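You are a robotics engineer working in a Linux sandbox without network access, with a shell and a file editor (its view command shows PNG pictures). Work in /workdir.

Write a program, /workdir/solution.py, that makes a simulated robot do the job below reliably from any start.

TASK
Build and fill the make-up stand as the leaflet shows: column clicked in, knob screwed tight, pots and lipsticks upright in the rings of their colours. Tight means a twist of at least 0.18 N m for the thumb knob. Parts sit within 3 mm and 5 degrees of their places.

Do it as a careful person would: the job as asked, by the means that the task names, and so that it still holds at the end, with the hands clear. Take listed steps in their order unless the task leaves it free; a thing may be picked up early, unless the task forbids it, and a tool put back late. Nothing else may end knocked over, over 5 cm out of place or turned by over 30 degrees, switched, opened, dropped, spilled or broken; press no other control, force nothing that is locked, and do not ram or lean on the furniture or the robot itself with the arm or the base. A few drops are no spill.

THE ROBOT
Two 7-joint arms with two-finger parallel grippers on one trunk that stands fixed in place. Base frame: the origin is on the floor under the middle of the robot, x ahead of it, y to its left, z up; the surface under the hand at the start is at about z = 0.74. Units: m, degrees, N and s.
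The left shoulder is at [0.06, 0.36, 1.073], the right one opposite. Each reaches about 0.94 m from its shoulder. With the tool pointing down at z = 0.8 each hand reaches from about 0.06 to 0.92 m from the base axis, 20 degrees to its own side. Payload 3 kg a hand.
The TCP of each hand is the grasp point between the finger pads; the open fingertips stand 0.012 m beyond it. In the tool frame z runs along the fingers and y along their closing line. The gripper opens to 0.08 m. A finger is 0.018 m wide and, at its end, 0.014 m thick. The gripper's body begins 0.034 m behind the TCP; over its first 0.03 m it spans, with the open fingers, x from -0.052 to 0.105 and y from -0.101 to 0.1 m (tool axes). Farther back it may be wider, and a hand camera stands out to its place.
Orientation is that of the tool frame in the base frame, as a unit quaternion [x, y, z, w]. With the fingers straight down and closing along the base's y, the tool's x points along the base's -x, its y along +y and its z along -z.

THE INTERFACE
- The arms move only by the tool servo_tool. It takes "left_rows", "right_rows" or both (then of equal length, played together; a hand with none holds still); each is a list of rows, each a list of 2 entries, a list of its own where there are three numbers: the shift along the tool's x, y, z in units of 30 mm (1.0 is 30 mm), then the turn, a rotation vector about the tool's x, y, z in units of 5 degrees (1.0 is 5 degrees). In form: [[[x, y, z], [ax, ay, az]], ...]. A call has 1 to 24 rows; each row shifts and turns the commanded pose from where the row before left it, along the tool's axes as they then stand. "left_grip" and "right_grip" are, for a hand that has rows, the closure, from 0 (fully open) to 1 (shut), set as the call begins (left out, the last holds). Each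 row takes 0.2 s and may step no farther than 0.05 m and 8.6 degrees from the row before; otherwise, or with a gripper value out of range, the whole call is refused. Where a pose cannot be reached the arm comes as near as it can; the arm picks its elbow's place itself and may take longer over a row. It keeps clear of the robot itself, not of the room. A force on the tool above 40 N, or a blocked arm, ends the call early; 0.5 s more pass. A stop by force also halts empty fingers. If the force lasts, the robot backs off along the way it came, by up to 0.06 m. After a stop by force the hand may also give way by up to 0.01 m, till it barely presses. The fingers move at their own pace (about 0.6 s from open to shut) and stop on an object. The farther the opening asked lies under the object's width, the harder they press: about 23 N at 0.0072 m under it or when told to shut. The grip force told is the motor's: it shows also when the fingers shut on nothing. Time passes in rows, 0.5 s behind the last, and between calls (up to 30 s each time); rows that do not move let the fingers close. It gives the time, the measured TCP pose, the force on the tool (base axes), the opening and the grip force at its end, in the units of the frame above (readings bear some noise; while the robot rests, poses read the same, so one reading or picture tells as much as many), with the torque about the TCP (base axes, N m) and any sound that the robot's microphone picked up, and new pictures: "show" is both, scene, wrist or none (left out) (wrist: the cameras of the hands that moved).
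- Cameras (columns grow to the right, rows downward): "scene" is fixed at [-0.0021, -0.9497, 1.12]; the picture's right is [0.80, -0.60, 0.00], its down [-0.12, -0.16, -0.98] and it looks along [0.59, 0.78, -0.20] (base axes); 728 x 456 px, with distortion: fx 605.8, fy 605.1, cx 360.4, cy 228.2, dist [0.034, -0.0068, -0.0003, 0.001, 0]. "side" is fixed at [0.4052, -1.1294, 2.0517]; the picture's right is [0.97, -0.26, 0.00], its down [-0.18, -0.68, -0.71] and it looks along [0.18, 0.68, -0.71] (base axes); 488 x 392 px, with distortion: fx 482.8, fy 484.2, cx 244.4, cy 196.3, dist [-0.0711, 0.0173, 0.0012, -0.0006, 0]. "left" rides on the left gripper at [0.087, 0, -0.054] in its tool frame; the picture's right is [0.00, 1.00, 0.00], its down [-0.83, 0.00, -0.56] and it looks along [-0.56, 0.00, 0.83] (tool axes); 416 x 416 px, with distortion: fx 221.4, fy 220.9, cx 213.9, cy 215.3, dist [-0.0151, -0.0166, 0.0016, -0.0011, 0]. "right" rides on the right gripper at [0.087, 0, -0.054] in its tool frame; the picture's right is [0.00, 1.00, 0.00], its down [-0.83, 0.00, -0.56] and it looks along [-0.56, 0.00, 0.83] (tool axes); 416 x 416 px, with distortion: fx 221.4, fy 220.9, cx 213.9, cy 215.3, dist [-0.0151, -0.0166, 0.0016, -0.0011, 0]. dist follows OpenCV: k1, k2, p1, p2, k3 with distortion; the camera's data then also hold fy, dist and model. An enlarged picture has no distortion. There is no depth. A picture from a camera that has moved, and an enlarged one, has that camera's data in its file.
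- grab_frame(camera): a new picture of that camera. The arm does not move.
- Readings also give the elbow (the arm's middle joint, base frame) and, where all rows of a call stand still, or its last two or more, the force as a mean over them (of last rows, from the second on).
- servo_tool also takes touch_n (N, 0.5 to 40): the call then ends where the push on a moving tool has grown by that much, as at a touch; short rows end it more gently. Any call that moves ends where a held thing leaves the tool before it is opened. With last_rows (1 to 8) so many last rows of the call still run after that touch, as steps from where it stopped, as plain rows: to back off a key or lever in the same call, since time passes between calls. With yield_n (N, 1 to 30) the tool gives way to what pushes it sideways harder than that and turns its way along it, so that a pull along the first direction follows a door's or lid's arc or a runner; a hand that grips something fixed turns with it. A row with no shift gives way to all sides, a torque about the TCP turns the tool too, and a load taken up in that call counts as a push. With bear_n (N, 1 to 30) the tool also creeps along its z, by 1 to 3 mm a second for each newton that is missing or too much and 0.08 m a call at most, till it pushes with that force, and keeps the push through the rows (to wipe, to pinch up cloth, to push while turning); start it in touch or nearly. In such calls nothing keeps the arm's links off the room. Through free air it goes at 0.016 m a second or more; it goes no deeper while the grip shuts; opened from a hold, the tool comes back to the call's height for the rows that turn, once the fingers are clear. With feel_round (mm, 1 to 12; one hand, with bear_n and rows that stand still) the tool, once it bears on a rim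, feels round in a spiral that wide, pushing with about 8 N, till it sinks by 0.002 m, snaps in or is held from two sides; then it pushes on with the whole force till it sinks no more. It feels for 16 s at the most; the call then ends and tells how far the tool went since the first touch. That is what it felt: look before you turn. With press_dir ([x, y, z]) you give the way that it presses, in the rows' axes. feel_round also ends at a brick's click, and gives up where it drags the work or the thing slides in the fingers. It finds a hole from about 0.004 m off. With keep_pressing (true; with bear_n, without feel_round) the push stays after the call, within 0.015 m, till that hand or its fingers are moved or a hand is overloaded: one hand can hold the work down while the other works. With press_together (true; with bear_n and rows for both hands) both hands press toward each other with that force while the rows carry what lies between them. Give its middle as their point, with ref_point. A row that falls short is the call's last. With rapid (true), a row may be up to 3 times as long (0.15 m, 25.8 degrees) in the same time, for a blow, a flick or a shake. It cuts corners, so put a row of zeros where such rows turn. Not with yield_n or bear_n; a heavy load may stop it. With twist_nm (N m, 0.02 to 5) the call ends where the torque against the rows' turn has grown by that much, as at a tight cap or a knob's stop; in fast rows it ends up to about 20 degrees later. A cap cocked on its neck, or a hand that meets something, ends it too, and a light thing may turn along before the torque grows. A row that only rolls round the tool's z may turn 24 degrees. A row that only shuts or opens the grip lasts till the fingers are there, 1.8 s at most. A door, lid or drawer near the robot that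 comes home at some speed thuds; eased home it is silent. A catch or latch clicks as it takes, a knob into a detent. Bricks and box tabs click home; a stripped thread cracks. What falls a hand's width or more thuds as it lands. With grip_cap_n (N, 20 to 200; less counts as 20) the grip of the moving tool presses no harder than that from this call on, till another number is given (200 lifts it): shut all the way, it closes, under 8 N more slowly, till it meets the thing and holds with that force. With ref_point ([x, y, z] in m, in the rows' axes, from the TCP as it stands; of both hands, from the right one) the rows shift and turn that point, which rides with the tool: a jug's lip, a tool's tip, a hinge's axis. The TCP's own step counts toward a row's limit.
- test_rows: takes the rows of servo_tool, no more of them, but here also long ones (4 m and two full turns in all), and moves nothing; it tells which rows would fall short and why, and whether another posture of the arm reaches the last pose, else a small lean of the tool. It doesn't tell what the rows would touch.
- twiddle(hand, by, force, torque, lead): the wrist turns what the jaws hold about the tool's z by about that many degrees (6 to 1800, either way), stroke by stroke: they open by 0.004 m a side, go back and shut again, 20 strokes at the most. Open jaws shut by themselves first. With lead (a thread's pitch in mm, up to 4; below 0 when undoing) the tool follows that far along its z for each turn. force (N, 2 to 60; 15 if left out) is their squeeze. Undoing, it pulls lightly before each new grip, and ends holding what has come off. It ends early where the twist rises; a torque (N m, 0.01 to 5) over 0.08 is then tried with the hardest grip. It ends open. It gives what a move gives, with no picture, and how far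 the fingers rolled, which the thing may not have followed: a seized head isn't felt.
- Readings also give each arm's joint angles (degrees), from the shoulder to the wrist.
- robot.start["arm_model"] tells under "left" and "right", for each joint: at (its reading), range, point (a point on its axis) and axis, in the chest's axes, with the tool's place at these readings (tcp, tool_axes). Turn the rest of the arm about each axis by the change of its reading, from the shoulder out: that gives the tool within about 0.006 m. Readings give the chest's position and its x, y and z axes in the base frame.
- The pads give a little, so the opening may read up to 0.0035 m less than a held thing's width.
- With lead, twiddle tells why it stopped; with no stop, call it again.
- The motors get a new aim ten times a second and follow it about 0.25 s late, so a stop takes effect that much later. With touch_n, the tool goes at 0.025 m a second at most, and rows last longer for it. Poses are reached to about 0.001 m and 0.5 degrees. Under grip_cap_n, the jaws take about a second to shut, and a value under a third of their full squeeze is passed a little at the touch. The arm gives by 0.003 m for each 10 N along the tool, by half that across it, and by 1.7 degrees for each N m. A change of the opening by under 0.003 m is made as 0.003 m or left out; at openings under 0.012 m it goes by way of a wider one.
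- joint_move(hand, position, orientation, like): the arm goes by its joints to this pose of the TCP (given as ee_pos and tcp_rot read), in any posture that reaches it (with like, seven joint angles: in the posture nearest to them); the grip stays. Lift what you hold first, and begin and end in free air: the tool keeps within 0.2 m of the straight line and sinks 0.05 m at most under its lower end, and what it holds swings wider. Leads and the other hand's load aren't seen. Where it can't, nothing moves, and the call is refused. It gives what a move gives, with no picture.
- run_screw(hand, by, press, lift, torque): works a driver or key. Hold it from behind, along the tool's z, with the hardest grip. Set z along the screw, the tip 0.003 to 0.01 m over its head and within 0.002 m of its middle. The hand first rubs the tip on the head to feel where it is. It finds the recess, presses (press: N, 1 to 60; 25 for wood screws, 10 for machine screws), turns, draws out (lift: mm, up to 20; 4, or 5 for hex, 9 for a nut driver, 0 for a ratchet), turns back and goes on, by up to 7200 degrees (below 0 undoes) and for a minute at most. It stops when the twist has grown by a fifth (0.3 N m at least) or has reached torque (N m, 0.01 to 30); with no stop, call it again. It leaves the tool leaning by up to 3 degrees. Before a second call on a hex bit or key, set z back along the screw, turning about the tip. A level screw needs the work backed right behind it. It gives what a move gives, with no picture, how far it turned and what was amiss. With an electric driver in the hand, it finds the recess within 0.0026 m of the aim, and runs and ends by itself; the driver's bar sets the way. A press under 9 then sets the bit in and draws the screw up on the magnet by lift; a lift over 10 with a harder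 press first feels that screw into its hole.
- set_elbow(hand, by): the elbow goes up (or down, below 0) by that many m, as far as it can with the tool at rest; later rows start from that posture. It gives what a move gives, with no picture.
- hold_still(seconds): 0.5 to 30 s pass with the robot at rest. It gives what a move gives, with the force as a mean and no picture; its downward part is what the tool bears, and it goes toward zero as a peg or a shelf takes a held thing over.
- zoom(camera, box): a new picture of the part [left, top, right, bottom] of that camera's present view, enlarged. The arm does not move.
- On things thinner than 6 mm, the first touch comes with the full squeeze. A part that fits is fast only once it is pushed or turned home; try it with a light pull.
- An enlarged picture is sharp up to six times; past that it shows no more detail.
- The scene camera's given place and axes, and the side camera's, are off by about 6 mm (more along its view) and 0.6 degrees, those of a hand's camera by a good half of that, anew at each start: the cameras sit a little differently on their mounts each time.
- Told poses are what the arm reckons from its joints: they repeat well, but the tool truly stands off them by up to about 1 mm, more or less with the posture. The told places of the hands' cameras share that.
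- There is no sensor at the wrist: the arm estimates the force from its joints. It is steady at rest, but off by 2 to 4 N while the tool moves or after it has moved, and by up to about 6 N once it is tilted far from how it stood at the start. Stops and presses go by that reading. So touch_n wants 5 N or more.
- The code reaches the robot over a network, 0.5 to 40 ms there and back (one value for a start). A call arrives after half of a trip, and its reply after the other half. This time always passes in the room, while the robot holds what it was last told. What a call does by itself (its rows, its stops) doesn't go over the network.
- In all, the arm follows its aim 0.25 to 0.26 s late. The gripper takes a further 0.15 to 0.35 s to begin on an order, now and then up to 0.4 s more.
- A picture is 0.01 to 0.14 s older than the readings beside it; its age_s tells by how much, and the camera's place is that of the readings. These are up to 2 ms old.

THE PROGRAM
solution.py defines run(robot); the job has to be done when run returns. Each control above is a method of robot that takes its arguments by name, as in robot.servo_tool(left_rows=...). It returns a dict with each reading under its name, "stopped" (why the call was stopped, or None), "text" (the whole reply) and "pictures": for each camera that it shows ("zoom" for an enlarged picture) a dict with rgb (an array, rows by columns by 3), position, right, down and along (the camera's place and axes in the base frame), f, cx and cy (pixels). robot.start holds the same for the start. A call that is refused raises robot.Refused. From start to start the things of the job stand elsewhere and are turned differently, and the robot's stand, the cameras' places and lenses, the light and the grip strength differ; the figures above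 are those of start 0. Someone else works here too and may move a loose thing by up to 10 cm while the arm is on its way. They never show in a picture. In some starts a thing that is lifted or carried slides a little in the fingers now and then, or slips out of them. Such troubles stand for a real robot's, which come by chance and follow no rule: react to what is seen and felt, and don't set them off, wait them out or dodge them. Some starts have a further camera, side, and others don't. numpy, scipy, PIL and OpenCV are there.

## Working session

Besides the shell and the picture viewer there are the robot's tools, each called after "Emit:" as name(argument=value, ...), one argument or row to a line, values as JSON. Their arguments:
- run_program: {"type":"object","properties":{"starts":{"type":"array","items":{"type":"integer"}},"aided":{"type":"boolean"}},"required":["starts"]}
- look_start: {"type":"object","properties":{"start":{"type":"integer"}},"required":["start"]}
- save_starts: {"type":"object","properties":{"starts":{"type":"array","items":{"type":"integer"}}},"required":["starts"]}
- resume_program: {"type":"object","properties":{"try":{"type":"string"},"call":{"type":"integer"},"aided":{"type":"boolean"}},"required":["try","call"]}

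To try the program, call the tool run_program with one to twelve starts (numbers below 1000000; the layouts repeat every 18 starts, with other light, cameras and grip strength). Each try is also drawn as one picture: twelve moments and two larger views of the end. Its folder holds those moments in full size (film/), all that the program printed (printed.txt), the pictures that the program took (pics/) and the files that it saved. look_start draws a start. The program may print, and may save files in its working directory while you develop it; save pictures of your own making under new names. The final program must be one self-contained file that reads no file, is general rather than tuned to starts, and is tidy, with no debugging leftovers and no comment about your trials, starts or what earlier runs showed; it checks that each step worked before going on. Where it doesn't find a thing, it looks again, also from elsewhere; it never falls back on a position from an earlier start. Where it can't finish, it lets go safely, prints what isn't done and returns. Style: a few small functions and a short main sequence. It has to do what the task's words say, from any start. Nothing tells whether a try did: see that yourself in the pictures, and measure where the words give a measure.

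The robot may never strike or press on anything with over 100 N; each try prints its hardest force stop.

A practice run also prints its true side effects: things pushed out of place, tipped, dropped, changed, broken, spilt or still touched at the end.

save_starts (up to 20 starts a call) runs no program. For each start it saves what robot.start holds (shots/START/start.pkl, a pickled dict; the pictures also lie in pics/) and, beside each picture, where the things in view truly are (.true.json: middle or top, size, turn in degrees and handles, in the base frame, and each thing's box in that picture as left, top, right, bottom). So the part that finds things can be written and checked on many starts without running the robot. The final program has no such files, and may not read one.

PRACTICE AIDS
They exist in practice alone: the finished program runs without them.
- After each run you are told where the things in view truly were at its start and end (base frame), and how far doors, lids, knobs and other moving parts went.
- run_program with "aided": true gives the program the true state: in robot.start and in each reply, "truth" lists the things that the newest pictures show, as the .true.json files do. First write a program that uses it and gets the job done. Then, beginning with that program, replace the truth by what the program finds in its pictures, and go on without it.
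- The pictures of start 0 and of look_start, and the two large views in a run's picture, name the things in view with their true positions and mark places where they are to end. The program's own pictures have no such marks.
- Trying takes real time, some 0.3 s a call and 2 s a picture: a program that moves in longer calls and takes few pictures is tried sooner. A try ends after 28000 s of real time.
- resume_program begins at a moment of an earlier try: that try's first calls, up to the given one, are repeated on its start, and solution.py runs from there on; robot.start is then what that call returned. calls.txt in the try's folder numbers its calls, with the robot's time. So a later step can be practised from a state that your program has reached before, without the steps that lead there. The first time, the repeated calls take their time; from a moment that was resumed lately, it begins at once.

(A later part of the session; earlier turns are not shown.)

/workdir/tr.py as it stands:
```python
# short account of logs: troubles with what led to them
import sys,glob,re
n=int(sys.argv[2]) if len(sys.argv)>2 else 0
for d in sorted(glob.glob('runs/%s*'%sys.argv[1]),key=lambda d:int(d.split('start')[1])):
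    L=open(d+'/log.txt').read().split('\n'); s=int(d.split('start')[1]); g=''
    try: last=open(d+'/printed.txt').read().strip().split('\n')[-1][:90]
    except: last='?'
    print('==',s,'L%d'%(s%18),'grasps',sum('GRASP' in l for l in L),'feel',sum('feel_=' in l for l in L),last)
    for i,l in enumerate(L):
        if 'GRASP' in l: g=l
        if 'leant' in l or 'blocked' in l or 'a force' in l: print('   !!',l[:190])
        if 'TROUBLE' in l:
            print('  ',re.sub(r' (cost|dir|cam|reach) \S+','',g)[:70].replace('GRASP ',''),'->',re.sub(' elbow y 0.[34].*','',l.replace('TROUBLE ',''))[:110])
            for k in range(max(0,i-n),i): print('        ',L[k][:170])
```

Emit:
run_program(
  starts=[266,267,268,269,270,271,272,275],
)

```text
start 266: the program ran to its end; ended at 1638 s after 844 calls; force stops 0; side effects: none; picture: runs/035_start266/film.png
truly, at the start (base frame, m): stand base middle [0.703, 0.208, 0.759], turned 79.0 degrees; pink balm pot middle [0.738, -0.029, 0.765], turned -94.0 degrees; green balm pot middle [0.886, 0.065, 0.758], turned -62.0 degrees; pink balm pot middle [0.761, -0.168, 0.765], turned 130.0 degrees; green balm pot middle [0.81, -0.093, 0.765], turned 102.0 degrees; bamboo divider middle [0.693, 0.623, 0.782], turned -6.0 degrees; bamboo divider middle [0.687, 0.565, 0.782], turned -6.0 degrees; bamboo divider middle [0.682, 0.507, 0.782], turned -6.0 degrees; bamboo divider middle [0.676, 0.45, 0.782], turned -6.0 degrees; upper deck middle [0.825, 0.571, 0.762], turned -96.0 degrees; red-cased lipstick middle [0.923, -0.21, 0.776], turned 12.0 degrees; purple-cased lipstick middle [0.64, -0.206, 0.783], turned 168.0 degrees; orange-cased lipstick middle [0.724, -0.089, 0.783], turned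 25.0 degrees; red-cased lipstick middle [0.585, -0.03, 0.776], turned -56.0 degrees; purple-cased lipstick middle [0.581, -0.174, 0.776], turned -21.0 degrees; orange-cased lipstick middle [0.679, -0.061, 0.783], turned 59.0 degrees
truly, at the end (base frame, m): stand base middle [0.647, 0.117, 0.759], turned 50.0 degrees; pink balm pot middle [0.643, 0.173, 0.776], turned -91.0 degrees; green balm pot middle [0.704, 0.122, 0.776], turned 167.0 degrees; pink balm pot middle [0.653, 0.061, 0.776], turned 16.0 degrees; green balm pot middle [0.591, 0.111, 0.776], turned 84.0 degrees; bamboo divider middle [0.687, 0.084, 0.793], turned -39.0 degrees; bamboo divider middle [0.68, 0.156, 0.793], turned -130.0 degrees; bamboo divider middle [0.608, 0.149, 0.793], turned -40.0 degrees; bamboo divider middle [0.615, 0.077, 0.793], turned 51.0 degrees; upper deck middle [0.647, 0.117, 0.858], turned -130.0 degrees; red-cased lipstick middle [0.615, 0.079, 0.886], turned 46.0 degrees; purple-cased lipstick middle [0.631, 0.163, 0.886], turned -112.0 degrees; orange-cased lipstick middle [0.821, 0.046, 0.75], turned -29.0 degrees; red-cased lipstick middle [0.679, 0.154, 0.886], turned 18.0 degrees; purple-cased lipstick middle [0.663, 0.071, 0.886], turned -133.0 degrees; orange-cased lipstick middle [0.599, 0.126, 0.886], turned 33.0 degrees
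Looking again: the pink pot has slipped out of the fingers.
Looking again: the red lipstick has slipped out of the fingers.
Looking again: the purple lipstick has slipped out of the fingers.
Looking again: the orange lipstick has slipped out of the fingers.
Looking again: something is in the way to the red lipstick.
Looking again: the orange lipstick is out of reach.
Looking again: the orange lipstick is out of reach.
Looking again: the orange lipstick is out of reach.
Looking again: the orange lipstick is out of reach.
Looking again: the orange lipstick is out of reach.
Looking again: the orange lipstick is out of reach.
Not done: orange lipstick.

start 267: the program ran to its end; ended at 797 s after 447 calls; force stops 0; side effects: none; picture: runs/035_start267/film.png
truly, at the start (base frame, m): stand base middle [0.785, 0.071, 0.759], turned 45.0 degrees; pink balm pot middle [0.749, -0.116, 0.765], turned 36.0 degrees; green balm pot middle [0.927, -0.151, 0.758], turned 103.0 degrees; pink balm pot middle [0.832, -0.285, 0.765], turned -74.0 degrees; green balm pot middle [0.777, -0.218, 0.765], turned -12.0 degrees; bamboo divider middle [0.698, 0.512, 0.782], turned -18.0 degrees; bamboo divider middle [0.68, 0.457, 0.782], turned -18.0 degrees; bamboo divider middle [0.662, 0.402, 0.782], turned -18.0 degrees; bamboo divider middle [0.644, 0.347, 0.782], turned -18.0 degrees; upper deck middle [0.824, 0.427, 0.762], turned -83.0 degrees; red-cased lipstick middle [0.711, -0.255, 0.783], turned 10.0 degrees; purple-cased lipstick middle [0.582, -0.278, 0.776], turned -65.0 degrees; orange-cased lipstick middle [0.748, -0.314, 0.783], turned -133.0 degrees; red-cased lipstick middle [0.922, -0.305, 0.776], turned 15.0 degrees; purple-cased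 lipstick middle [0.654, -0.167, 0.783], turned 131.0 degrees; orange-cased lipstick middle [0.581, -0.228, 0.776], turned 157.0 degrees
truly, at the end (base frame, m): stand base middle [0.65, 0.016, 0.759], turned 56.0 degrees; pink balm pot middle [0.639, 0.072, 0.776], turned 108.0 degrees; green balm pot middle [0.707, 0.028, 0.776], turned -126.0 degrees; pink balm pot middle [0.662, -0.039, 0.776], turned -167.0 degrees; green balm pot middle [0.594, 0.005, 0.776], turned 59.0 degrees; bamboo divider middle [0.717, 0.129, 0.742], turned -28.0 degrees; bamboo divider middle [0.622, -0.026, 0.793], turned 56.0 degrees; bamboo divider middle [0.608, 0.045, 0.793], turned -33.0 degrees; bamboo divider middle [0.679, 0.06, 0.793], turned -123.0 degrees; upper deck middle [0.824, 0.427, 0.762], turned -83.0 degrees; red-cased lipstick middle [0.711, -0.255, 0.783], turned 10.0 degrees; purple-cased lipstick middle [0.582, -0.278, 0.776], turned -65.0 degrees; orange-cased lipstick middle [0.748, -0.314, 0.783], turned -133.0 degrees; red-cased lipstick middle [0.922, -0.305, 0.776], turned 15.0 degrees; purple-cased lipstick middle [0.654, -0.167, 0.783], turned 131.0 degrees; orange-cased lipstick middle [0.581, -0.228, 0.776], turned 157.0 degrees
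Looking again: the divider has slipped out of the fingers.
Looking again: the divider is out of reach.
Looking again: the divider is out of reach.
Looking again: the divider is out of reach.
Looking again: the divider is out of reach.
Looking again: the divider is out of reach.
Not done: divider, deck, knob, red lipstick, purple lipstick, orange lipstick, red lipstick, purple lipstick, orange lipstick.

start 268: the program ran to its end; ended at 2725 s after 1350 calls; force stops 0; side effects: stand stick5 on the floor; picture: runs/035_start268/film.png
truly, at the start (base frame, m): stand base middle [0.796, 0.011, 0.759], turned -7.0 degrees; pink balm pot middle [0.741, -0.21, 0.765], turned 141.0 degrees; green balm pot middle [0.845, -0.256, 0.765], turned 140.0 degrees; pink balm pot middle [0.832, -0.335, 0.765], turned -74.0 degrees; green balm pot middle [0.767, -0.341, 0.765], turned 174.0 degrees; bamboo divider middle [0.687, 0.458, 0.782], turned 12.0 degrees; bamboo divider middle [0.7, 0.402, 0.782], turned 12.0 degrees; bamboo divider middle [0.712, 0.345, 0.782], turned 12.0 degrees; bamboo divider middle [0.724, 0.288, 0.782], turned 12.0 degrees; upper deck middle [0.829, 0.449, 0.762], turned -78.0 degrees; red-cased lipstick middle [0.66, -0.231, 0.783], turned -22.0 degrees; purple-cased lipstick middle [0.573, -0.337, 0.776], turned -132.0 degrees; orange-cased lipstick middle [0.641, -0.169, 0.783], turned 7.0 degrees; red-cased lipstick middle [0.896, -0.34, 0.776], turned 60.0 degrees; purple-cased lipstick middle [0.644, -0.361, 0.783], turned 139.0 degrees; orange-cased lipstick middle [0.619, -0.272, 0.783], turned -93.0 degrees
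truly, at the end (base frame, m): stand base middle [0.644, -0.002, 0.759], turned -33.0 degrees; pink balm pot middle [0.7, 0.01, 0.776], turned -42.0 degrees; green balm pot middle [0.656, -0.057, 0.776], turned 67.0 degrees; pink balm pot middle [0.589, -0.014, 0.776], turned -47.0 degrees; green balm pot middle [0.633, 0.053, 0.776], turned -129.0 degrees; bamboo divider middle [0.687, -0.03, 0.793], turned -33.0 degrees; bamboo divider middle [0.601, 0.025, 0.793], turned -32.0 degrees; bamboo divider middle [0.672, 0.04, 0.793], turned -123.0 degrees; bamboo divider middle [0.616, -0.045, 0.793], turned 57.0 degrees; upper deck middle [0.644, -0.002, 0.858], turned -33.0 degrees; red-cased lipstick middle [0.603, 0.024, 0.886], turned 78.0 degrees; purple-cased lipstick middle [0.688, 0.02, 0.886], turned 45.0 degrees; orange-cased lipstick middle [0.642, -0.052, 0.886], turned 79.0 degrees; red-cased lipstick middle [0.685, -0.028, 0.886], turned 69.0 degrees; purple-cased lipstick middle [0.601, -0.024, 0.886], turned -179.0 degrees; orange-cased lipstick middle [0.36, -0.19, 0.01], turned -134.0 degrees
Looking again: the green pot has slipped out of the fingers.
Looking again: the purple lipstick has slipped out of the fingers.
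Looking again: the orange lipstick has slipped out of the fingers.
Looking again: the red lipstick has slipped out of the fingers.
Looking again: the red lipstick does not come nearer.
Looking again: the orange lipstick is not to be seen.
Looking again: the orange lipstick is not to be seen.
Looking again: the orange lipstick is not to be seen.
Looking again: the orange lipstick is not to be seen.
Looking again: the orange lipstick is not to be seen.
Looking again: the orange lipstick is not to be seen.
Not done: orange lipstick.

start 269: the program ran to its end; ended at 2469 s after 1157 calls; force stops 0; side effects: none; picture: runs/035_start269/film.png
truly, at the start (base frame, m): stand base middle [0.705, 0.072, 0.759], turned -117.0 degrees; pink balm pot middle [0.78, -0.135, 0.765], turned -120.0 degrees; green balm pot middle [0.896, -0.061, 0.758], turned -56.0 degrees; pink balm pot middle [0.896, -0.305, 0.758], turned 125.0 degrees; green balm pot middle [0.824, -0.202, 0.765], turned 91.0 degrees; bamboo divider middle [0.683, 0.518, 0.782], turned 5.0 degrees; bamboo divider middle [0.688, 0.46, 0.782], turned 5.0 degrees; bamboo divider middle [0.693, 0.402, 0.782], turned 5.0 degrees; bamboo divider middle [0.698, 0.344, 0.782], turned 5.0 degrees; upper deck middle [0.822, 0.49, 0.762], turned -85.0 degrees; red-cased lipstick middle [0.773, -0.2, 0.783], turned 156.0 degrees; purple-cased lipstick middle [0.801, -0.31, 0.783], turned 148.0 degrees; orange-cased lipstick middle [0.626, -0.278, 0.783], turned -175.0 degrees; red-cased lipstick middle [0.58, -0.297, 0.776], turned -121.0 degrees; purple-cased lipstick middle [0.635, -0.181, 0.783], turned -125.0 degrees; orange-cased lipstick middle [0.571, -0.152, 0.776], turned 41.0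 degrees
truly, at the end (base frame, m): stand base middle [0.642, 0.02, 0.759], turned -124.0 degrees; pink balm pot middle [0.631, 0.075, 0.776], turned -170.0 degrees; green balm pot middle [0.697, 0.031, 0.776], turned 80.0 degrees; pink balm pot middle [0.653, -0.036, 0.776], turned -90.0 degrees; green balm pot middle [0.586, 0.009, 0.776], turned -139.0 degrees; bamboo divider middle [0.613, -0.023, 0.793], turned 56.0 degrees; bamboo divider middle [0.685, -0.01, 0.793], turned 145.0 degrees; bamboo divider middle [0.67, 0.062, 0.793], turned -124.0 degrees; bamboo divider middle [0.6, 0.048, 0.793], turned -34.0 degrees; upper deck middle [0.642, 0.019, 0.858], turned -124.0 degrees; red-cased lipstick middle [0.669, 0.06, 0.886], turned -148.0 degrees; purple-cased lipstick middle [0.713, -0.003, 0.794], turned -115.0 degrees; orange-cased lipstick middle [0.691, 0.016, 0.886], turned -25.0 degrees; red-cased lipstick middle [0.614, -0.022, 0.886], turned -66.0 degrees; purple-cased lipstick middle [0.62, 0.063, 0.886], turned 6.0 degrees; orange-cased lipstick middle [0.593, 0.023, 0.886], turned -154.0 degrees
Looking again: something is in the way to the column.
Looking again: the divider has slipped out of the fingers.
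Looking again: the purple lipstick has slipped out of the fingers.
Looking again: the orange lipstick has slipped out of the fingers.
Looking again: the orange lipstick has slipped out of the fingers.
Looking again: the orange lipstick has slipped out of the fingers.
Looking again: the purple lipstick is not to be seen.
Looking again: the purple lipstick is not to be seen.
Looking again: the purple lipstick is out of reach.
Looking again: the purple lipstick is not to be seen.
Looking again: the purple lipstick is not to be seen.
Looking again: the purple lipstick is not to be seen.
Not done: purple lipstick.

start 270: the program ran to its end; ended at 2024 s after 976 calls; force stops 0; side effects: stand stick4 on the floor; picture: runs/035_start270/film.png
truly, at the start (base frame, m): stand base middle [0.762, 0.107, 0.759], turned -173.0 degrees; pink balm pot middle [0.772, -0.184, 0.765], turned -20.0 degrees; green balm pot middle [0.861, -0.066, 0.758], turned 52.0 degrees; pink balm pot middle [0.928, -0.285, 0.758], turned -140.0 degrees; green balm pot middle [0.759, -0.305, 0.765], turned 122.0 degrees; bamboo divider middle [0.681, 0.499, 0.782], turned 5.0 degrees; bamboo divider middle [0.687, 0.442, 0.782], turned 5.0 degrees; bamboo divider middle [0.692, 0.384, 0.782], turned 5.0 degrees; bamboo divider middle [0.698, 0.326, 0.782], turned 5.0 degrees; upper deck middle [0.82, 0.473, 0.762], turned -85.0 degrees; red-cased lipstick middle [0.713, -0.176, 0.783], turned -159.0 degrees; purple-cased lipstick middle [0.582, -0.174, 0.776], turned -23.0 degrees; orange-cased lipstick middle [0.772, -0.122, 0.783], turned 71.0 degrees; red-cased lipstick middle [0.585, -0.225, 0.776], turned -112.0 degrees; purple-cased lipstick middle [0.574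, -0.135, 0.776], turned -162.0 degrees; orange-cased lipstick middle [0.824, -0.237, 0.783], turned -19.0 degrees
truly, at the end (base frame, m): stand base middle [0.648, 0.018, 0.759], turned 148.0 degrees; pink balm pot middle [0.593, 0.005, 0.776], turned -171.0 degrees; green balm pot middle [0.661, -0.038, 0.776], turned 159.0 degrees; pink balm pot middle [0.704, 0.032, 0.776], turned -69.0 degrees; green balm pot middle [0.635, 0.073, 0.776], turned -166.0 degrees; bamboo divider middle [0.675, 0.061, 0.793], turned -122.0 degrees; bamboo divider middle [0.605, 0.045, 0.793], turned -32.0 degrees; bamboo divider middle [0.621, -0.025, 0.793], turned 58.0 degrees; bamboo divider middle [0.691, -0.009, 0.793], turned 148.0 degrees; upper deck middle [0.648, 0.018, 0.858], turned -32.0 degrees; red-cased lipstick middle [0.786, -0.064, 0.75], turned 70.0 degrees; purple-cased lipstick middle [0.691, 0.042, 0.886], turned 12.0 degrees; orange-cased lipstick middle [0.646, -0.031, 0.886], turned 129.0 degrees; red-cased lipstick middle [0.607, 0.044, 0.886], turned -179.0 degrees; purple-cased lipstick middle [0.327, -0.736, 0.01], turned 117.0 degrees; orange-cased lipstick middle [0.65, 0.066, 0.886], turned 84.0 degrees
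Looking again: the green pot has slipped out of the fingers.
Looking again: the pink pot has slipped out of the fingers.
Looking again: the red lipstick has slipped out of the fingers.
Looking again: the red lipstick has slipped out of the fingers.
Looking again: the purple lipstick has slipped out of the fingers.
Looking again: the red lipstick is out of reach.
Looking again: the red lipstick is out of reach.
Looking again: the red lipstick is out of reach.
Looking again: the red lipstick is out of reach.
Looking again: the red lipstick is out of reach.
Looking again: the red lipstick is out of reach.
Not done: red lipstick, purple lipstick.

start 271: the program ran to its end; ended at 2139 s after 1017 calls; force stops 0; side effects: none; picture: runs/035_start271/film.png
truly, at the start (base frame, m): stand base middle [0.783, 0.086, 0.759], turned 155.0 degrees; pink balm pot middle [0.753, -0.145, 0.765], turned 117.0 degrees; green balm pot middle [0.917, -0.125, 0.758], turned 18.0 degrees; pink balm pot middle [0.828, -0.284, 0.765], turned -75.0 degrees; green balm pot middle [0.763, -0.272, 0.765], turned 11.0 degrees; bamboo divider middle [0.63, 0.496, 0.782], turned 7.0 degrees; bamboo divider middle [0.637, 0.439, 0.782], turned 7.0 degrees; bamboo divider middle [0.644, 0.381, 0.782], turned 7.0 degrees; bamboo divider middle [0.65, 0.323, 0.782], turned 7.0 degrees; upper deck middle [0.769, 0.474, 0.762], turned -83.0 degrees; red-cased lipstick middle [0.637, -0.232, 0.783], turned -166.0 degrees; purple-cased lipstick middle [0.67, -0.118, 0.783], turned -170.0 degrees; orange-cased lipstick middle [0.701, -0.277, 0.783], turned -91.0 degrees; red-cased lipstick middle [0.815, -0.15, 0.783], turned -55.0 degrees; purple-cased lipstick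 middle [0.684, -0.17, 0.783], turned 91.0 degrees; orange-cased lipstick middle [0.575, -0.233, 0.776], turned 175.0 degrees
truly, at the end (base frame, m): stand base middle [0.646, 0.021, 0.759], turned 147.0 degrees; pink balm pot middle [0.59, 0.01, 0.776], turned 128.0 degrees; green balm pot middle [0.656, -0.034, 0.776], turned 120.0 degrees; pink balm pot middle [0.701, 0.033, 0.776], turned -137.0 degrees; green balm pot middle [0.635, 0.077, 0.776], turned 173.0 degrees; bamboo divider middle [0.603, 0.049, 0.793], turned -33.0 degrees; bamboo divider middle [0.618, -0.021, 0.793], turned 57.0 degrees; bamboo divider middle [0.674, 0.064, 0.793], turned -123.0 degrees; bamboo divider middle [0.688, -0.007, 0.793], turned -34.0 degrees; upper deck middle [0.646, 0.021, 0.858], turned -33.0 degrees; red-cased lipstick middle [0.686, -0.005, 0.886], turned 23.0 degrees; purple-cased lipstick middle [0.689, 0.042, 0.886], turned -54.0 degrees; orange-cased lipstick middle [0.643, -0.028, 0.886], turned 26.0 degrees; red-cased lipstick middle [0.605, 0.048, 0.886], turned 76.0 degrees; purple-cased lipstick middle [0.602, 0.0, 0.886], turned -152.0 degrees; orange-cased lipstick middle [0.648, 0.071, 0.886], turned -104.0 degrees
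Looking again: the divider has slipped out of the fingers.
Looking again: the red lipstick has slipped out of the fingers.
Looking again: the orange lipstick has slipped out of the fingers.
Looking again: the orange lipstick has slipped out of the fingers.
The stand is built and filled.

start 272: the program ran to its end; ended at 1461 s after 748 calls; force stops 0; side effects: none; picture: runs/035_start272/film.png
truly, at the start (base frame, m): stand base middle [0.77, 0.121, 0.759], turned 125.0 degrees; pink balm pot middle [0.788, -0.122, 0.765], turned -89.0 degrees; green balm pot middle [0.929, -0.202, 0.758], turned 124.0 degrees; pink balm pot middle [0.93, -0.284, 0.758], turned -25.0 degrees; green balm pot middle [0.803, -0.212, 0.765], turned 77.0 degrees; bamboo divider middle [0.698, 0.514, 0.782], turned 2.0 degrees; bamboo divider middle [0.7, 0.456, 0.782], turned 2.0 degrees; bamboo divider middle [0.702, 0.398, 0.782], turned 2.0 degrees; bamboo divider middle [0.704, 0.34, 0.782], turned 2.0 degrees; upper deck middle [0.835, 0.48, 0.762], turned -88.0 degrees; red-cased lipstick middle [0.572, -0.179, 0.776], turned 75.0 degrees; purple-cased lipstick middle [0.582, -0.262, 0.776], turned -112.0 degrees; orange-cased lipstick middle [0.688, -0.175, 0.783], turned -88.0 degrees; red-cased lipstick middle [0.638, -0.256, 0.783], turned 177.0 degrees; purple-cased lipstick middle [0.671, -0.127, 0.783], turned 7.0 degrees; orange-cased lipstick middle [0.587, -0.136, 0.776], turned 9.0 degrees
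truly, at the end (base frame, m): stand base middle [0.646, 0.017, 0.759], turned 148.0 degrees; pink balm pot middle [0.591, 0.005, 0.776], turned 13.0 degrees; green balm pot middle [0.658, -0.038, 0.776], turned 66.0 degrees; pink balm pot middle [0.702, 0.029, 0.776], turned 107.0 degrees; green balm pot middle [0.634, 0.073, 0.776], turned 149.0 degrees; bamboo divider middle [0.619, -0.026, 0.793], turned 58.0 degrees; bamboo divider middle [0.689, -0.01, 0.793], turned 147.0 degrees; bamboo divider middle [0.603, 0.045, 0.793], turned -32.0 degrees; bamboo divider middle [0.674, 0.06, 0.793], turned -122.0 degrees; upper deck middle [0.646, 0.017, 0.858], turned 147.0 degrees; red-cased lipstick middle [0.605, 0.043, 0.886], turned 30.0 degrees; purple-cased lipstick middle [0.672, -0.117, 0.757], turned -89.0 degrees; orange-cased lipstick middle [0.649, 0.066, 0.886], turned -7.0 degrees; red-cased lipstick middle [0.829, -0.042, 0.75], turned -76.0 degrees; purple-cased lipstick middle [0.603, -0.006, 0.886], turned 3.0 degrees; orange-cased lipstick middle [0.645, -0.032, 0.886], turned -84.0 degrees
Looking again: the green pot has slipped out of the fingers.
Looking again: the red lipstick has slipped out of the fingers.
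Looking again: the purple lipstick has slipped out of the fingers.
Looking again: the red lipstick is out of reach.
Looking again: the red lipstick is out of reach.
Looking again: the red lipstick is out of reach.
Looking again: the red lipstick is out of reach.
Looking again: the red lipstick is out of reach.
Looking again: the red lipstick is out of reach.
Not done: red lipstick, purple lipstick.

start 275: the program ran to its end; ended at 1873 s after 938 calls; force stops 0; side effects: none; picture: runs/035_start275/film.png
truly, at the start (base frame, m): stand base middle [0.71, 0.037, 0.759], turned -48.0 degrees; pink balm pot middle [0.816, -0.195, 0.765], turned -20.0 degrees; green balm pot middle [0.904, -0.259, 0.758], turned -1.0 degrees; pink balm pot middle [0.819, -0.342, 0.765], turned -146.0 degrees; green balm pot middle [0.578, -0.249, 0.758], turned 153.0 degrees; bamboo divider middle [0.662, 0.437, 0.782], turned 0.0 degrees; bamboo divider middle [0.662, 0.379, 0.782], turned 0.0 degrees; bamboo divider middle [0.662, 0.321, 0.782], turned 0.0 degrees; bamboo divider middle [0.662, 0.263, 0.782], turned 0.0 degrees; upper deck middle [0.798, 0.398, 0.762], turned -90.0 degrees; red-cased lipstick middle [0.645, -0.227, 0.783], turned -41.0 degrees; purple-cased lipstick middle [0.66, -0.297, 0.783], turned 10.0 degrees; orange-cased lipstick middle [0.815, -0.286, 0.783], turned -27.0 degrees; red-cased lipstick middle [0.765, -0.264, 0.783], turned 145.0 degrees; purple-cased lipstick middle [0.627, -0.365, 0.783], turned 139.0 degrees; orange-cased lipstick middle [0.76, -0.306, 0.783], turned 69.0 degrees
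truly, at the end (base frame, m): stand base middle [0.646, -0.005, 0.759], turned -29.0 degrees; pink balm pot middle [0.701, 0.01, 0.776], turned -4.0 degrees; green balm pot middle [0.662, -0.06, 0.776], turned 135.0 degrees; pink balm pot middle [0.592, -0.021, 0.776], turned 135.0 degrees; green balm pot middle [0.631, 0.05, 0.776], turned -116.0 degrees; bamboo divider middle [0.621, -0.05, 0.793], turned 61.0 degrees; bamboo divider middle [0.671, 0.039, 0.793], turned -119.0 degrees; bamboo divider middle [0.602, 0.02, 0.793], turned -29.0 degrees; bamboo divider middle [0.691, -0.03, 0.793], turned -29.0 degrees; upper deck middle [0.646, -0.005, 0.858], turned -29.0 degrees; red-cased lipstick middle [0.689, -0.028, 0.886], turned -70.0 degrees; purple-cased lipstick middle [0.688, 0.02, 0.886], turned 56.0 degrees; orange-cased lipstick middle [0.647, -0.054, 0.886], turned 155.0 degrees; red-cased lipstick middle [0.604, 0.019, 0.886], turned 117.0 degrees; purple-cased lipstick middle [0.604, -0.03, 0.886], turned 141.0 degrees; orange-cased lipstick middle [0.646, 0.044, 0.886], turned 175.0 degrees
Looking again: the divider has slipped out of the fingers.
Looking again: the divider does not go in.
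Looking again: the fingers missed the divider.
Looking again: the red lipstick has slipped out of the fingers.
Looking again: the red lipstick has slipped out of the fingers.
Looking again: the orange lipstick has slipped out of the fingers.
The stand is built and filled.
```

```bash
cd /workdir; ls; wc -l src/*.py; python3 tr.py 035 | head -80
```

```text
__pycache__
all4.sh
build.sh
c1.py
c2.py
cal.py
devlib.py
drop.py
dv.py
e1.py
e2.py
e3.py
e4.py
e5.py
e6.py
ed.py
fc.npy
full.py
geo.py
hook.py
lg.sh
m1.npy
m1.py
m10.py
m2.py
m3.py
m4.py
m5.py
m6.py
m7.py
m8.py
m9.py
mont.py
mounts.pkl
ortho.py
pics
runs
shots
sol.py
solution.py
src
src_018
src_020
src_023
src_026
src_028
src_031
src_032
st.py
start0
t1.py
t10.py
t11.py
t12.py
t13.py
t14.py
t15.py
t16.py
t17.py
t18.py
t19.py
t2.py
t20.py
t21.py
t22.py
t23.py
t24.py
t25.py
t26.py
t27.py
t28.py
t29.py
t3.py
t30.py
t31.py
t32.py
t33.py
t34.py
t35.py
t36.py
t37.py
t38.py
t39.py
t4.py
t40.py
t41.py
t42.py
t43.py
t44.py
t45.py
t46.py
t47.py
t48.py
t49.py
t5.py
t50.py
t51.py
t6.py
t7.py
t8.py
t9.py
tr.py
truth.py
v
  117 src/a_geometry.py
  187 src/b_parts.py
  261 src/c_vision.py
  274 src/d_hand.py
  339 src/e_scene.py
  276 src/f_job.py
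 1454 total
== 266 L14 grasps 24 feel 2 Not done: orange lipstick.
   [76] pink pot left tilt 30 at (738.2 -29.5 781.4) -> [89] the pink pot has slipped out of the fingers elbow y 0.581
   [371] red lipstick left tilt 0 at (583.7 -29.8 790.0) -> [384] the red lipstick has slipped out of the fingers elbow y 0.581
   [412] purple lipstick left tilt 0 at (579.9 -174.9 800.0) -> [428] the purple lipstick has slipped out of the fingers elbow y 0.581
   [507] orange lipstick right tilt 0 at (722.8 -88.1 815.0) -> [523] the orange lipstick has slipped out of the fingers elbow y 0.581
   [607] red lipstick left tilt 56 at (539.0 36.2 755.7) -> [617] something is in the way to the red lipstick elbow y 0.581
   [684] red lipstick right tilt 15 at (620.0 -320.0 800.0) -> [711] the orange lipstick is out of reach elbow y 0.581
   [684] red lipstick right tilt 15 at (620.0 -320.0 800.0) -> [742] the orange lipstick is out of reach elbow y 0.581
   [684] red lipstick right tilt 15 at (620.0 -320.0 800.0) -> [766] the orange lipstick is out of reach elbow y 0.581
   [684] red lipstick right tilt 15 at (620.0 -320.0 800.0) -> [790] the orange lipstick is out of reach elbow y 0.581
   [684] red lipstick right tilt 15 at (620.0 -320.0 800.0) -> [818] the orange lipstick is out of reach elbow y 0.581
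   [684] red lipstick right tilt 15 at (620.0 -320.0 800.0) -> [842] the orange lipstick is out of reach elbow y 0.581
== 267 L15 grasps 12 feel 0 Not done: divider, deck, knob, red lipstick, purple lipstick, orange lipstick, red lipstic
   [302] divider left tilt 0 at (698.2 510.8 810.0) -> [317] the divider has slipped out of the fingers
   [302] divider left tilt 0 at (698.2 510.8 810.0) -> [345] the divider is out of reach
   [302] divider left tilt 0 at (698.2 510.8 810.0) -> [369] the divider is out of reach
   [302] divider left tilt 0 at (698.2 510.8 810.0) -> [393] the divider is out of reach
   [302] divider left tilt 0 at (698.2 510.8 810.0) -> [417] the divider is out of reach
   [302] divider left tilt 0 at (698.2 510.8 810.0) -> [445] the divider is out of reach
== 268 L16 grasps 25 feel 2 Not done: orange lipstick.
   [165] green pot right tilt 30 at (840.4 -256.1 781.4) -> [178] the green pot has slipped out of the fingers
   [438] purple lipstick right tilt 0 at (641.8 -362.0 797.0) -> [449] the purple lipstick has slipped out of the fingers
   [532] orange lipstick right tilt 0 at (617.2 -272.3 807.0) -> [546] the orange lipstick has slipped out of the fingers
   [622] red lipstick right tilt 15 at (892.8 -340.5 807.9) -> [636] the red lipstick has slipped out of the fingers
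   [622] red lipstick right tilt 15 at (892.8 -340.5 807.9) -> [871] the red lipstick does not come nearer
   [1071] red lipstick right tilt 15 at (620.0 -480.0 790.0) -> [1097] the orange lipstick is not to be seen
   [1071] red lipstick right tilt 15 at (620.0 -480.0 790.0) -> [1152] the orange lipstick is not to be seen
   [1071] red lipstick right tilt 15 at (620.0 -480.0 790.0) -> [1200] the orange lipstick is not to be seen
   [1071] red lipstick right tilt 15 at (620.0 -480.0 790.0) -> [1250] the orange lipstick is not to be seen
   [1071] red lipstick right tilt 15 at (620.0 -480.0 790.0) -> [1296] the orange lipstick is not to be seen
   [1071] red lipstick right tilt 15 at (620.0 -480.0 790.0) -> [1348] the orange lipstick is not to be seen
== 269 L17 grasps 30 feel 1 Not done: purple lipstick.
   [37] column left tilt 25 at (868.1 228.7 767.9) -> [45] something is in the way to the column
   [306] divider left tilt 15 at (685.9 458.7 803.0) -> [318] the divider has slipped out of the fingers
   [516] purple lipstick right tilt 0 at (800.2 -312.2 797.0) -> [529] the purple lipstick has slipped out of the fingers
   [629] orange lipstick left tilt 0 at (571.0 -152.8 800.1) -> [647] the orange lipstick has slipped out of the fingers
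   [721] orange lipstick right tilt 20 at (678.5 -172.8 766.4) -> [733] the orange lipstick has slipped out of the fingers
   [805] orange lipstick right tilt 0 at (640.0 -420.0 808.0) -> [818] the orange lipstick has slipped out of the fingers
   [892] orange lipstick left tilt 15 at (620.0 220.0 790.0) -> [925] the purple lipstick is not to be seen
   [892] orange lipstick left tilt 15 at (620.0 220.0 790.0) -> [985] the purple lipstick is not to be seen
   [892] orange lipstick left tilt 15 at (620.0 220.0 790.0) -> [1011] the purple lipstick is out of reach
   [892] orange lipstick left tilt 15 at (620.0 220.0 790.0) -> [1059] the purple lipstick is not to be seen
   [892] orange lipstick left tilt 15 at (620.0 220.0 790.0) -> [1107] the purple lipstick is not to be seen
   [892] orange lipstick left tilt 15 at (620.0 220.0 790.0) -> [1155] the purple lipstick is not to be seen
== 270 L0 grasps 24 feel 0 Not done: red lipstick, purple lipstick.
   [123] green pot right tilt 30 at (858.6 -68.0 774.4) -> [135] the green pot has slipped out of the fingers
   [198] pink pot right tilt 30 at (923.2 -287.3 777.8) -> [210] the pink pot has slipped out of the fingers
   [441] red lipstick right tilt 0 at (711.8 -176.6 797.0) -> [457] the red lipstick has slipped out of the fingers
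   [486] red lipstick right tilt 0 at (584.0 -225.2 800.0) -> [497] the red lipstick has slipped out of the fingers
   [551] purple lipstick left tilt 0 at (573.4 -135.8 808.0) -> [562] the purple lipstick has slipped out of the fingers
   [693] red lipstick left tilt 15 at (620.0 200.0 790.0) -> [724] the red lipstick is out of reach
   [693] red lipstick left tilt 15 at (620.0 200.0 790.0) -> [782] the red lipstick is out of reach
   [693] red lipstick left tilt 15 at (620.0 200.0 790.0) -> [830] the red lipstick is out of reach
   [693] red lipstick left tilt 15 at (620.0 200.0 790.0) -> [878] the red lipstick is out of reach
   [693] red lipstick left tilt 15 at (620.0 200.0 790.0) -> [928] the red lipstick is out of reach
   [693] red lipstick left tilt 15 at (620.0 200.0 790.0) -> [974] the red lipstick is out of reach
== 271 L1 grasps 36 feel 0 The stand is built and filled.
   [348] divider left tilt 15 at (627.0 335.0 803.0) -> [362] the divider has slipped out of the fingers
   [626] red lipstick right tilt 0 at (635.6 -231.8 797.0) -> [641] the red lipstick has slipped out of the fingers
   [719] orange lipstick right tilt 0 at (573.9 -232.7 800.0) -> [730] the orange lipstick has slipped out of the fingers
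   [893] orange lipstick left tilt 0 at (680.0 220.0 808.0) -> [904] the orange lipstick has slipped out of the fingers
== 272 L2 grasps 21 feel 0 Not done: red lipstick, purple lipstick.
   [171] green pot left tilt 0 at (640.0 200.0 769.0) -> [192] the green pot has slipped out of the fingers
   [419] red lipstick right tilt 0 at (636.7 -256.6 797.0) -> [436] the red lipstick has slipped out of the fingers
   [519] purple lipstick right tilt 0 at (581.1 -262.6 800.0) -> [530] the purple lipstick has slipped out of the fingers
   [586] orange lipstick right tilt 0 at (686.8 -176.8 815.1) -> [614] the red lipstick is out of reach
   [586] orange lipstick right tilt 0 at (686.8 -176.8 815.1) -> [644] the red lipstick is out of reach
   [586] orange lipstick right tilt 0 at (686.8 -176.8 815.1) -> [668] the red lipstick is out of reach
   [586] orange lipstick right tilt 0 at (686.8 -176.8 815.1) -> [696] the red lipstick is out of reach
   [586] orange lipstick right tilt 0 at (686.8 -176.8 815.1) -> [722] the red lipstick is out of reach
   [586] orange lipstick right tilt 0 at (686.8 -176.8 815.1) -> [746] the red lipstick is out of reach
== 275 L5 grasps 33 feel 1 The stand is built and filled.
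   [255] divider left tilt 15 at (660.1 435.5 803.0) -> [267] the divider has slipped out of the fingers
   [331] divider left tilt 16 at (636.4 344.9 835.5) -> [407] the divider does not go in
   [438] divider left tilt 3 at (640.9 380.6 777.3) -> [445] the fingers missed the divider
   [607] red lipstick right tilt 0 at (763.4 -265.3 797.0) -> [618] the red lipstick has slipped out of the fingers
   [649] red lipstick right tilt 0 at (763.8 -264.3 807.0) -> [660] the red lipstick has slipped out of the fingers
   [737] orange lipstick right tilt 0 at (813.6 -287.0 815.0) -> [749] the orange lipstick has slipped out of the fingers
```

```bash
cd /workdir; cat src/f_job.py
```

```text
# ---------------------------------------------------------------- the job

BASE_YAW = 57                                      # at this turn the left hand reaches all four grooves
PATIENCE = 9                                       # how often it tries again at any one part


class Job:
    def __init__(self, robot):
        self.scene, self.surveys, self.tried = Scene(), 0, ()
        self.hands = [Hand(robot, side, self.scene) for side in ('left', 'right')]
        self.planner = Planner(self.scene, self.hands)
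        for hand in self.hands:
            hand.calibrate()

    def use(self, hand):
        for other in self.hands:
            if other is not hand:
                other.park()
        return hand

    def survey(self):
        """Finds the stand and all that is not built in yet. Where a part is missing, it adds views from elsewhere."""
        views = []
        for _ in range(2):
            views += [view for hand in self.hands for view in self.use(hand).survey(self.surveys)]
            self.surveys += 1
            self.scene.update(Survey(views))
            if not any(self.scene.missing(seat.kind) for seat in SEATS):
                break

    def recover(self):
        self.planner.mishaps.update(self.tried)
        self.tried = ()
        for hand in self.hands:
            hand.let_go()

    def measure(self, hand, thing):
        """Measures a resting thing from where the hand is."""
        if self.scene.refit(thing, [hand.look(thing.corners())]) < SEEN:
            raise Trouble(f'the {thing.kind.name} is not where it was')

    def measure_stand(self, hand, *also):
        """Measures the stand from where the hand is. Returns the view, which also shows the other things named."""
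        view = hand.look(np.vstack([t.corners() for t in [*self.scene.marks(), *also]]))
        if all(self.scene.fit_stand([view], search * MM) < SEEN for search in (6, 15)):
            raise Trouble('the stand is not where it was')
        return view

    def measure_load(self, hand, swing=0, turns=(0,)):
        """Measures how the held part sits between the fingers. It may have slid down, or swung by so many degrees."""
        load = hand.load
        hand.check_load()
        view, others, trials = hand.look(load.corners()), self.scene.things(load), []
        shifts = [(drop, 0) for drop in (0, 4, 8, 12, 16)] + [(0, swing / 2), (0, swing)] * bool(swing)
        for yaw, (drop, slip) in product(turns, shifts):
            trial = Thing(load.kind, raised(load.pose, -drop * MM) @ pose(yaw=yaw))
            match = fit([trial], [view], (0.7 + slip / 4, 0.3, 1.5 + slip / 2), (0.5, 0.5 + slip, 0.5), others,
                        (3 + 1.5 * slip) * MM, hand.pose)
            trials.append((match - 0.12 * bool(drop) - 0.04 * bool(yaw) - slip / 200, trial.pose))
        match, T = max(trials, key=lambda trial: trial[0])
        if match < SEEN / 2:
            raise Trouble(f'the {load.kind.name} has shifted in the fingers')
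        load.pose, hand.hold = T, inv(T) @ hand.pose

    def approach(self, plan):
        """Goes over a part and measures it. Returns whether it lies much as the plan has it."""
        hand, thing, before = self.use(plan.hand), plan.thing, plan.thing.pose
        self.tried = plan.grip.traits
        hand.set_width(plan.grip.opening)
        hand.travel(raised(standoff(plan.start @ plan.grip.approach), HOVER))
        self.measure(hand, thing)
        plan.start = thing.pose @ inv(before) @ plan.start
        return norm(turn_of(inv(before) @ thing.pose)) < 10

    def grasp(self, plan):
        hand, thing, grip = plan.hand, plan.thing, plan.grip
        tool = plan.start @ grip.approach
        hand.move(raised(standoff(tool), HOVER * 0.75))
        beyond = 2 * MM * (grip.rough and thing.kind is DIVIDER)
        if hand.lower(standoff(tool), beyond) > (5 if grip.rough else 2.5) * MM:
            raise Trouble(f'something is in the way to the {thing.kind.name}')
        if norm(standoff(tool) - tool) and hand.move(tool, 2 * MM, touch_n=7):
            raise Trouble(f'the fingers do not get round the {thing.kind.name}')
        hand.set_width(0)
        if not max(grip.width - 3.5 * MM, MM) < hand.width < grip.width + (22 if grip.rough else 1.5) * MM:
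            raise Trouble(f'the fingers missed the {thing.kind.name}')
        hand.load, hand.hold, hand.origin = thing, grip.hold, hand.pose
        hand.held_width, hand.sounds = min(hand.width, grip.width), ''

    def take(self, plan):
        """Picks a part up. The column, and any part that lay aslant, may swing between the fingers."""
        hand, aslant = plan.hand, abs(plan.thing.pose[2, :3]).max() < 0.999
        self.grasp(plan)
        hand.lift()
        hand.check_load()
        if not plan.grip.rough and (aslant or plan.thing.kind is COLUMN):
            self.measure_load(hand, 8, (0, 90) if plan.thing.kind is COLUMN else (0,))

    def landing(self, plan):
        """The turn, among its like poses, in which the held part can be put at its goal."""
        cost, end = plan.landing(self.scene.obstacles(plan.thing, plan.goal[:3, 3]), plan.hand.hold)
        if not np.isfinite(cost):
            raise Trouble(f'the {plan.thing.kind.name} sits badly in the hand')
        return inv(plan.goal) @ end

    def draw_base(self):
        """Slides the empty base by its rim to where both hands can work on it."""
        scene, base = self.scene, self.scene.base
        spots = Survey.GRID[scene.room(base, scene.table) > BASE_RADIUS * MM + 0.012]
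        if scene.filled or self.surveys > 4 or not len(spots):
            return
        far = np.max([norm(spots - hand.shoulder[:2], axis=1) for hand in self.hands], axis=0)
        turn = (BASE_YAW - heading(base.pose[:3, 0]) + 45) % 90 - 45
        there = pose((*spots[far.argmin()], base.pose[2, 3]), heading(base.pose[:3, 0]) + turn)
        way, obstacles = there[:3, 3] - base.pose[:3, 3], scene.obstacles(base, there[:3, 3])
        plans = self.planner.pickups(base) if norm(way) > 0.03 or abs(turn) > 12 else []
        for plan in sorted(plans, key=lambda p: p.cost + 10 * abs(unit(way) @ (p.start @ p.grip.hold)[:3, 0])):
            hand, goal = plan.hand, there @ inv(base.pose) @ plan.start
            if obstacles.best_place(hand, goal[None], plan.grip.hold, plan.grip.opening)[0] < 6 and self.approach(plan):
                self.grasp(plan)
                stopped = hand.move(goal @ inv(plan.start) @ hand.pose, 6 * MM)
                hand.release()
                self.measure_stand(hand)
                if stopped or norm((base.pose - there)[:2, 3]) > 0.03:
                    raise Trouble('the base did not slide all the way')
                return

    def nudge(self, thing):
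        """Draws one end of a lying part nearer, with the shut fingertips pressed on its top."""
        ends = apply(thing.pose, box([0], [0], (14, thing.kind.solids[0].corners[:, 2].max() / MM - 14)))
        hand, end = min(product(self.hands, ends), key=lambda pair: norm(pair[0].shoulder - pair[1]))
        bearing, obstacles = heading(hand.shoulder - end), self.scene.obstacles(thing, end)
        stroke, above = pose(polar(0.03, bearing, -1 * MM)), (*end[:2], thing.corners()[:, 2].max() + 15 * MM)
        tools = [pose(above, bearing + swing, 180 + lean) for swing in (0, 15, -15) for lean in (20, 30, 35, 40, 45)]
        costs = [hand.strain(tool) + obstacles.best_place(hand, stroke[None], tool, 0)[0] for tool in tools]
        tool, before = tools[np.argmin(costs)], thing.middle()
        if abs(thing.pose[2, 2]) > 0.5 or min(costs) == np.inf:
            raise Trouble(f'the {thing.kind.name} is out of reach')
        self.use(hand).set_width(0)
        hand.travel(raised(tool, 0.05))
        self.measure(hand, thing)
        hand.lower(pose(thing.middle() - before) @ tool, 6 * MM, 9)
        hand.move(stroke @ hand.pose, 3 * MM)
        hand.lift()
        self.survey()
        if any(norm(other.middle() - before) < 3 * MM for other in self.scene.loose):
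            raise Trouble(f'the {thing.kind.name} does not come nearer')

    def restage(self, thing, seat):
        """Brings a part to a free spot from which it can be taken in the way its seat needs."""
        goal = self.scene.place(seat)
        plan = self.planner.staging(thing, goal)
        if not plan or plan.grip.cost > 20:
            plan = self.planner.staging(thing, goal, twice=True) or plan
        if not plan:
            self.nudge(thing)
        elif self.approach(plan):
            self.take(plan)
            hand, place = plan.hand, plan.goal @ self.landing(plan)
            hand.travel(raised(place @ hand.hold, 0.03))
            if not (thing.kind.has_heading(place) or plan.grip.slant):
                self.measure_load(hand, 8)
            hand.lower(place @ hand.hold, slowly=0.015)
            hand.release()
            thing.pose = place
            if plan.grip.skew:
                self.survey()

    def align(self, hand, seat, tool):
        """Measures stand and held part from just over the seat."""
        self.measure_stand(hand)
        hand.settle(tool(seat.depth + 18 * MM))
        self.measure_load(hand, 3 * (seat.kind is COLUMN))
        if seat.kind is not DECK:
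            self.measure_stand(hand)

    def slot(self, hand, tool, yaw):
        """Slides a divider down the column's groove. To pass inside the rim, its foot leans on the groove's back."""
        def at(height, out, lean):
            return tool(height * MM, pose((-52 * MM, 0, 0), yaw) @ pose(((12 + out) * MM, 0, 0), pitch=lean) @ pose((40 * MM, 0, 0)))

        hand.settle(at(COLUMN_TOP + 6, 2, 0))
        for *place, step, force in ((76, 2, 0, 1.5, 7), (52, 2, 0, 4, 10), (38, -1.5, 3, 2.5, 14), (9, -2.5, 3, 1.5, 14)):
            if hand.move(at(*place), step * MM, touch_n=force):
                break
        return hand.pose[2, 3] < at(14, -2.5, 3)[2, 3] and hand.lower(at(0, -2, 1), slowly=0.02) < 3 * MM

    def insert(self, plan, seat):
        """Takes a part and puts it in its seat, steering by the hand's camera and by touch."""
        def tool(height=0.0, offset=pose()):
            return raised(scene.place(seat) @ offset @ turn, height) @ hand.hold

        hand, scene, aside = plan.hand, self.scene, pose((-0.08 if seat.kind is DECK else 0, 0, 0))
        self.take(plan)
        turn = self.landing(plan)
        hand.travel(tool(seat.depth + 0.03) @ aside)
        for attempt, yaw in enumerate((0, 0, 1.2, -1.2)):
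            self.align(hand, seat, tool)
            if seat.kind is not DIVIDER:
                hand.settle(tool(seat.depth + 2 * MM))
            if self.slot(hand, tool, yaw) if seat.kind is DIVIDER else hand.sink(tool(), seat.play):
                break
            self.measure_load(hand, 3 * (seat.kind is COLUMN))
            if plan.thing.corners()[:, 2].max() < Thing(seat.kind, scene.place(seat)).corners()[:, 2].max() + seat.play:
                break
            hand.lift(tool(seat.depth + 0.03)[2, 3] - hand.pose[2, 3])
            if seat.kind is COLUMN and attempt == 1:                   # its oblong foot may lie the other way
                hand.hold = pose(yaw=90) @ hand.hold
                turn = self.landing(plan)
                hand.travel(tool(seat.depth + 0.03))
            hand.settle(tool(seat.depth + 0.03) @ aside)
        else:
            raise Trouble(f'the {seat.kind.name} does not go in')
        hand.check_load()

    def build_in(self, plan, seat):
        """Brings a part to its seat, unless it only has to be made fast there, and lets it go."""
        hand, place = plan.hand, self.scene.place(seat)
        if seat.kind in (COLUMN, KNOB) and norm((plan.thing.pose - place)[:3, 3]) < 0.012:
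            self.grasp(plan)
        else:
            self.insert(plan, seat)
        if seat.kind is COLUMN:
            hand.click()
        if seat.kind is KNOB:
            hand.screw((place @ hand.hold)[2, 3])
        hand.release()
        self.scene.loose.remove(plan.thing)
        self.scene.filled.append(seat)

    def confirm(self, hand, seat):
        """Checks from above that a part that was let go sits right down in its seat."""
        view = self.measure_stand(hand, Thing(seat.kind, self.scene.place(seat)))
        if not self.scene.inspect(seat, [view])[2]:
            self.scene.filled.remove(seat)
            raise Trouble(f'the {seat.kind.name} is not in its seat')

    def fill(self, stage):
        """Fits the parts of one step of the leaflet, the easiest first."""
        scene, planner = self.scene, self.planner
        for _ in range(3 * len(stage) + 5):
            seats = scene.open_seats(stage)
            if not seats:
                return
            parts = [t for t in scene.loose if any(t.kind is seat.kind for seat in seats)]
            if not parts:
                raise Trouble(f'the {seats[0].kind.name} is not to be seen')
            plans = [(plan, seat) for thing in parts for pickups in [planner.pickups(thing)] for seat in seats
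                     if seat.kind is thing.kind and (plan := planner.complete(pickups, scene.place(seat)))]
            plan, seat = min(plans, key=lambda pair: pair[0].cost, default=(None, None))
            if not plan:
                self.restage(parts[0], next(seat for seat in seats if seat.kind is parts[0].kind))
            elif self.approach(plan):
                self.build_in(plan, seat)
                if len(stage) > 1:
                    self.confirm(plan.hand, seat)
        raise Trouble(f'the {seats[0].kind.name} cannot be taken as its seat needs')


def run(robot):
    job, troubles = Job(robot), Counter()
    while job.scene.open_seats() and max(troubles.values(), default=0) < PATIENCE:
        try:
            job.survey()
            job.draw_base()
            for stage in STAGES:
                job.fill(stage)
        except (Trouble, robot.Refused) as trouble:
            print(f'Looking again: {trouble}.')
            troubles[len(job.scene.filled)] += 1
            job.recover()
    for hand in job.hands:
        with suppress(Trouble):
            hand.park()
    left = ', '.join(seat.kind.name for seat in job.scene.open_seats())
    print(f'Not done: {left}.' if left else 'The stand is built and filled.')
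```

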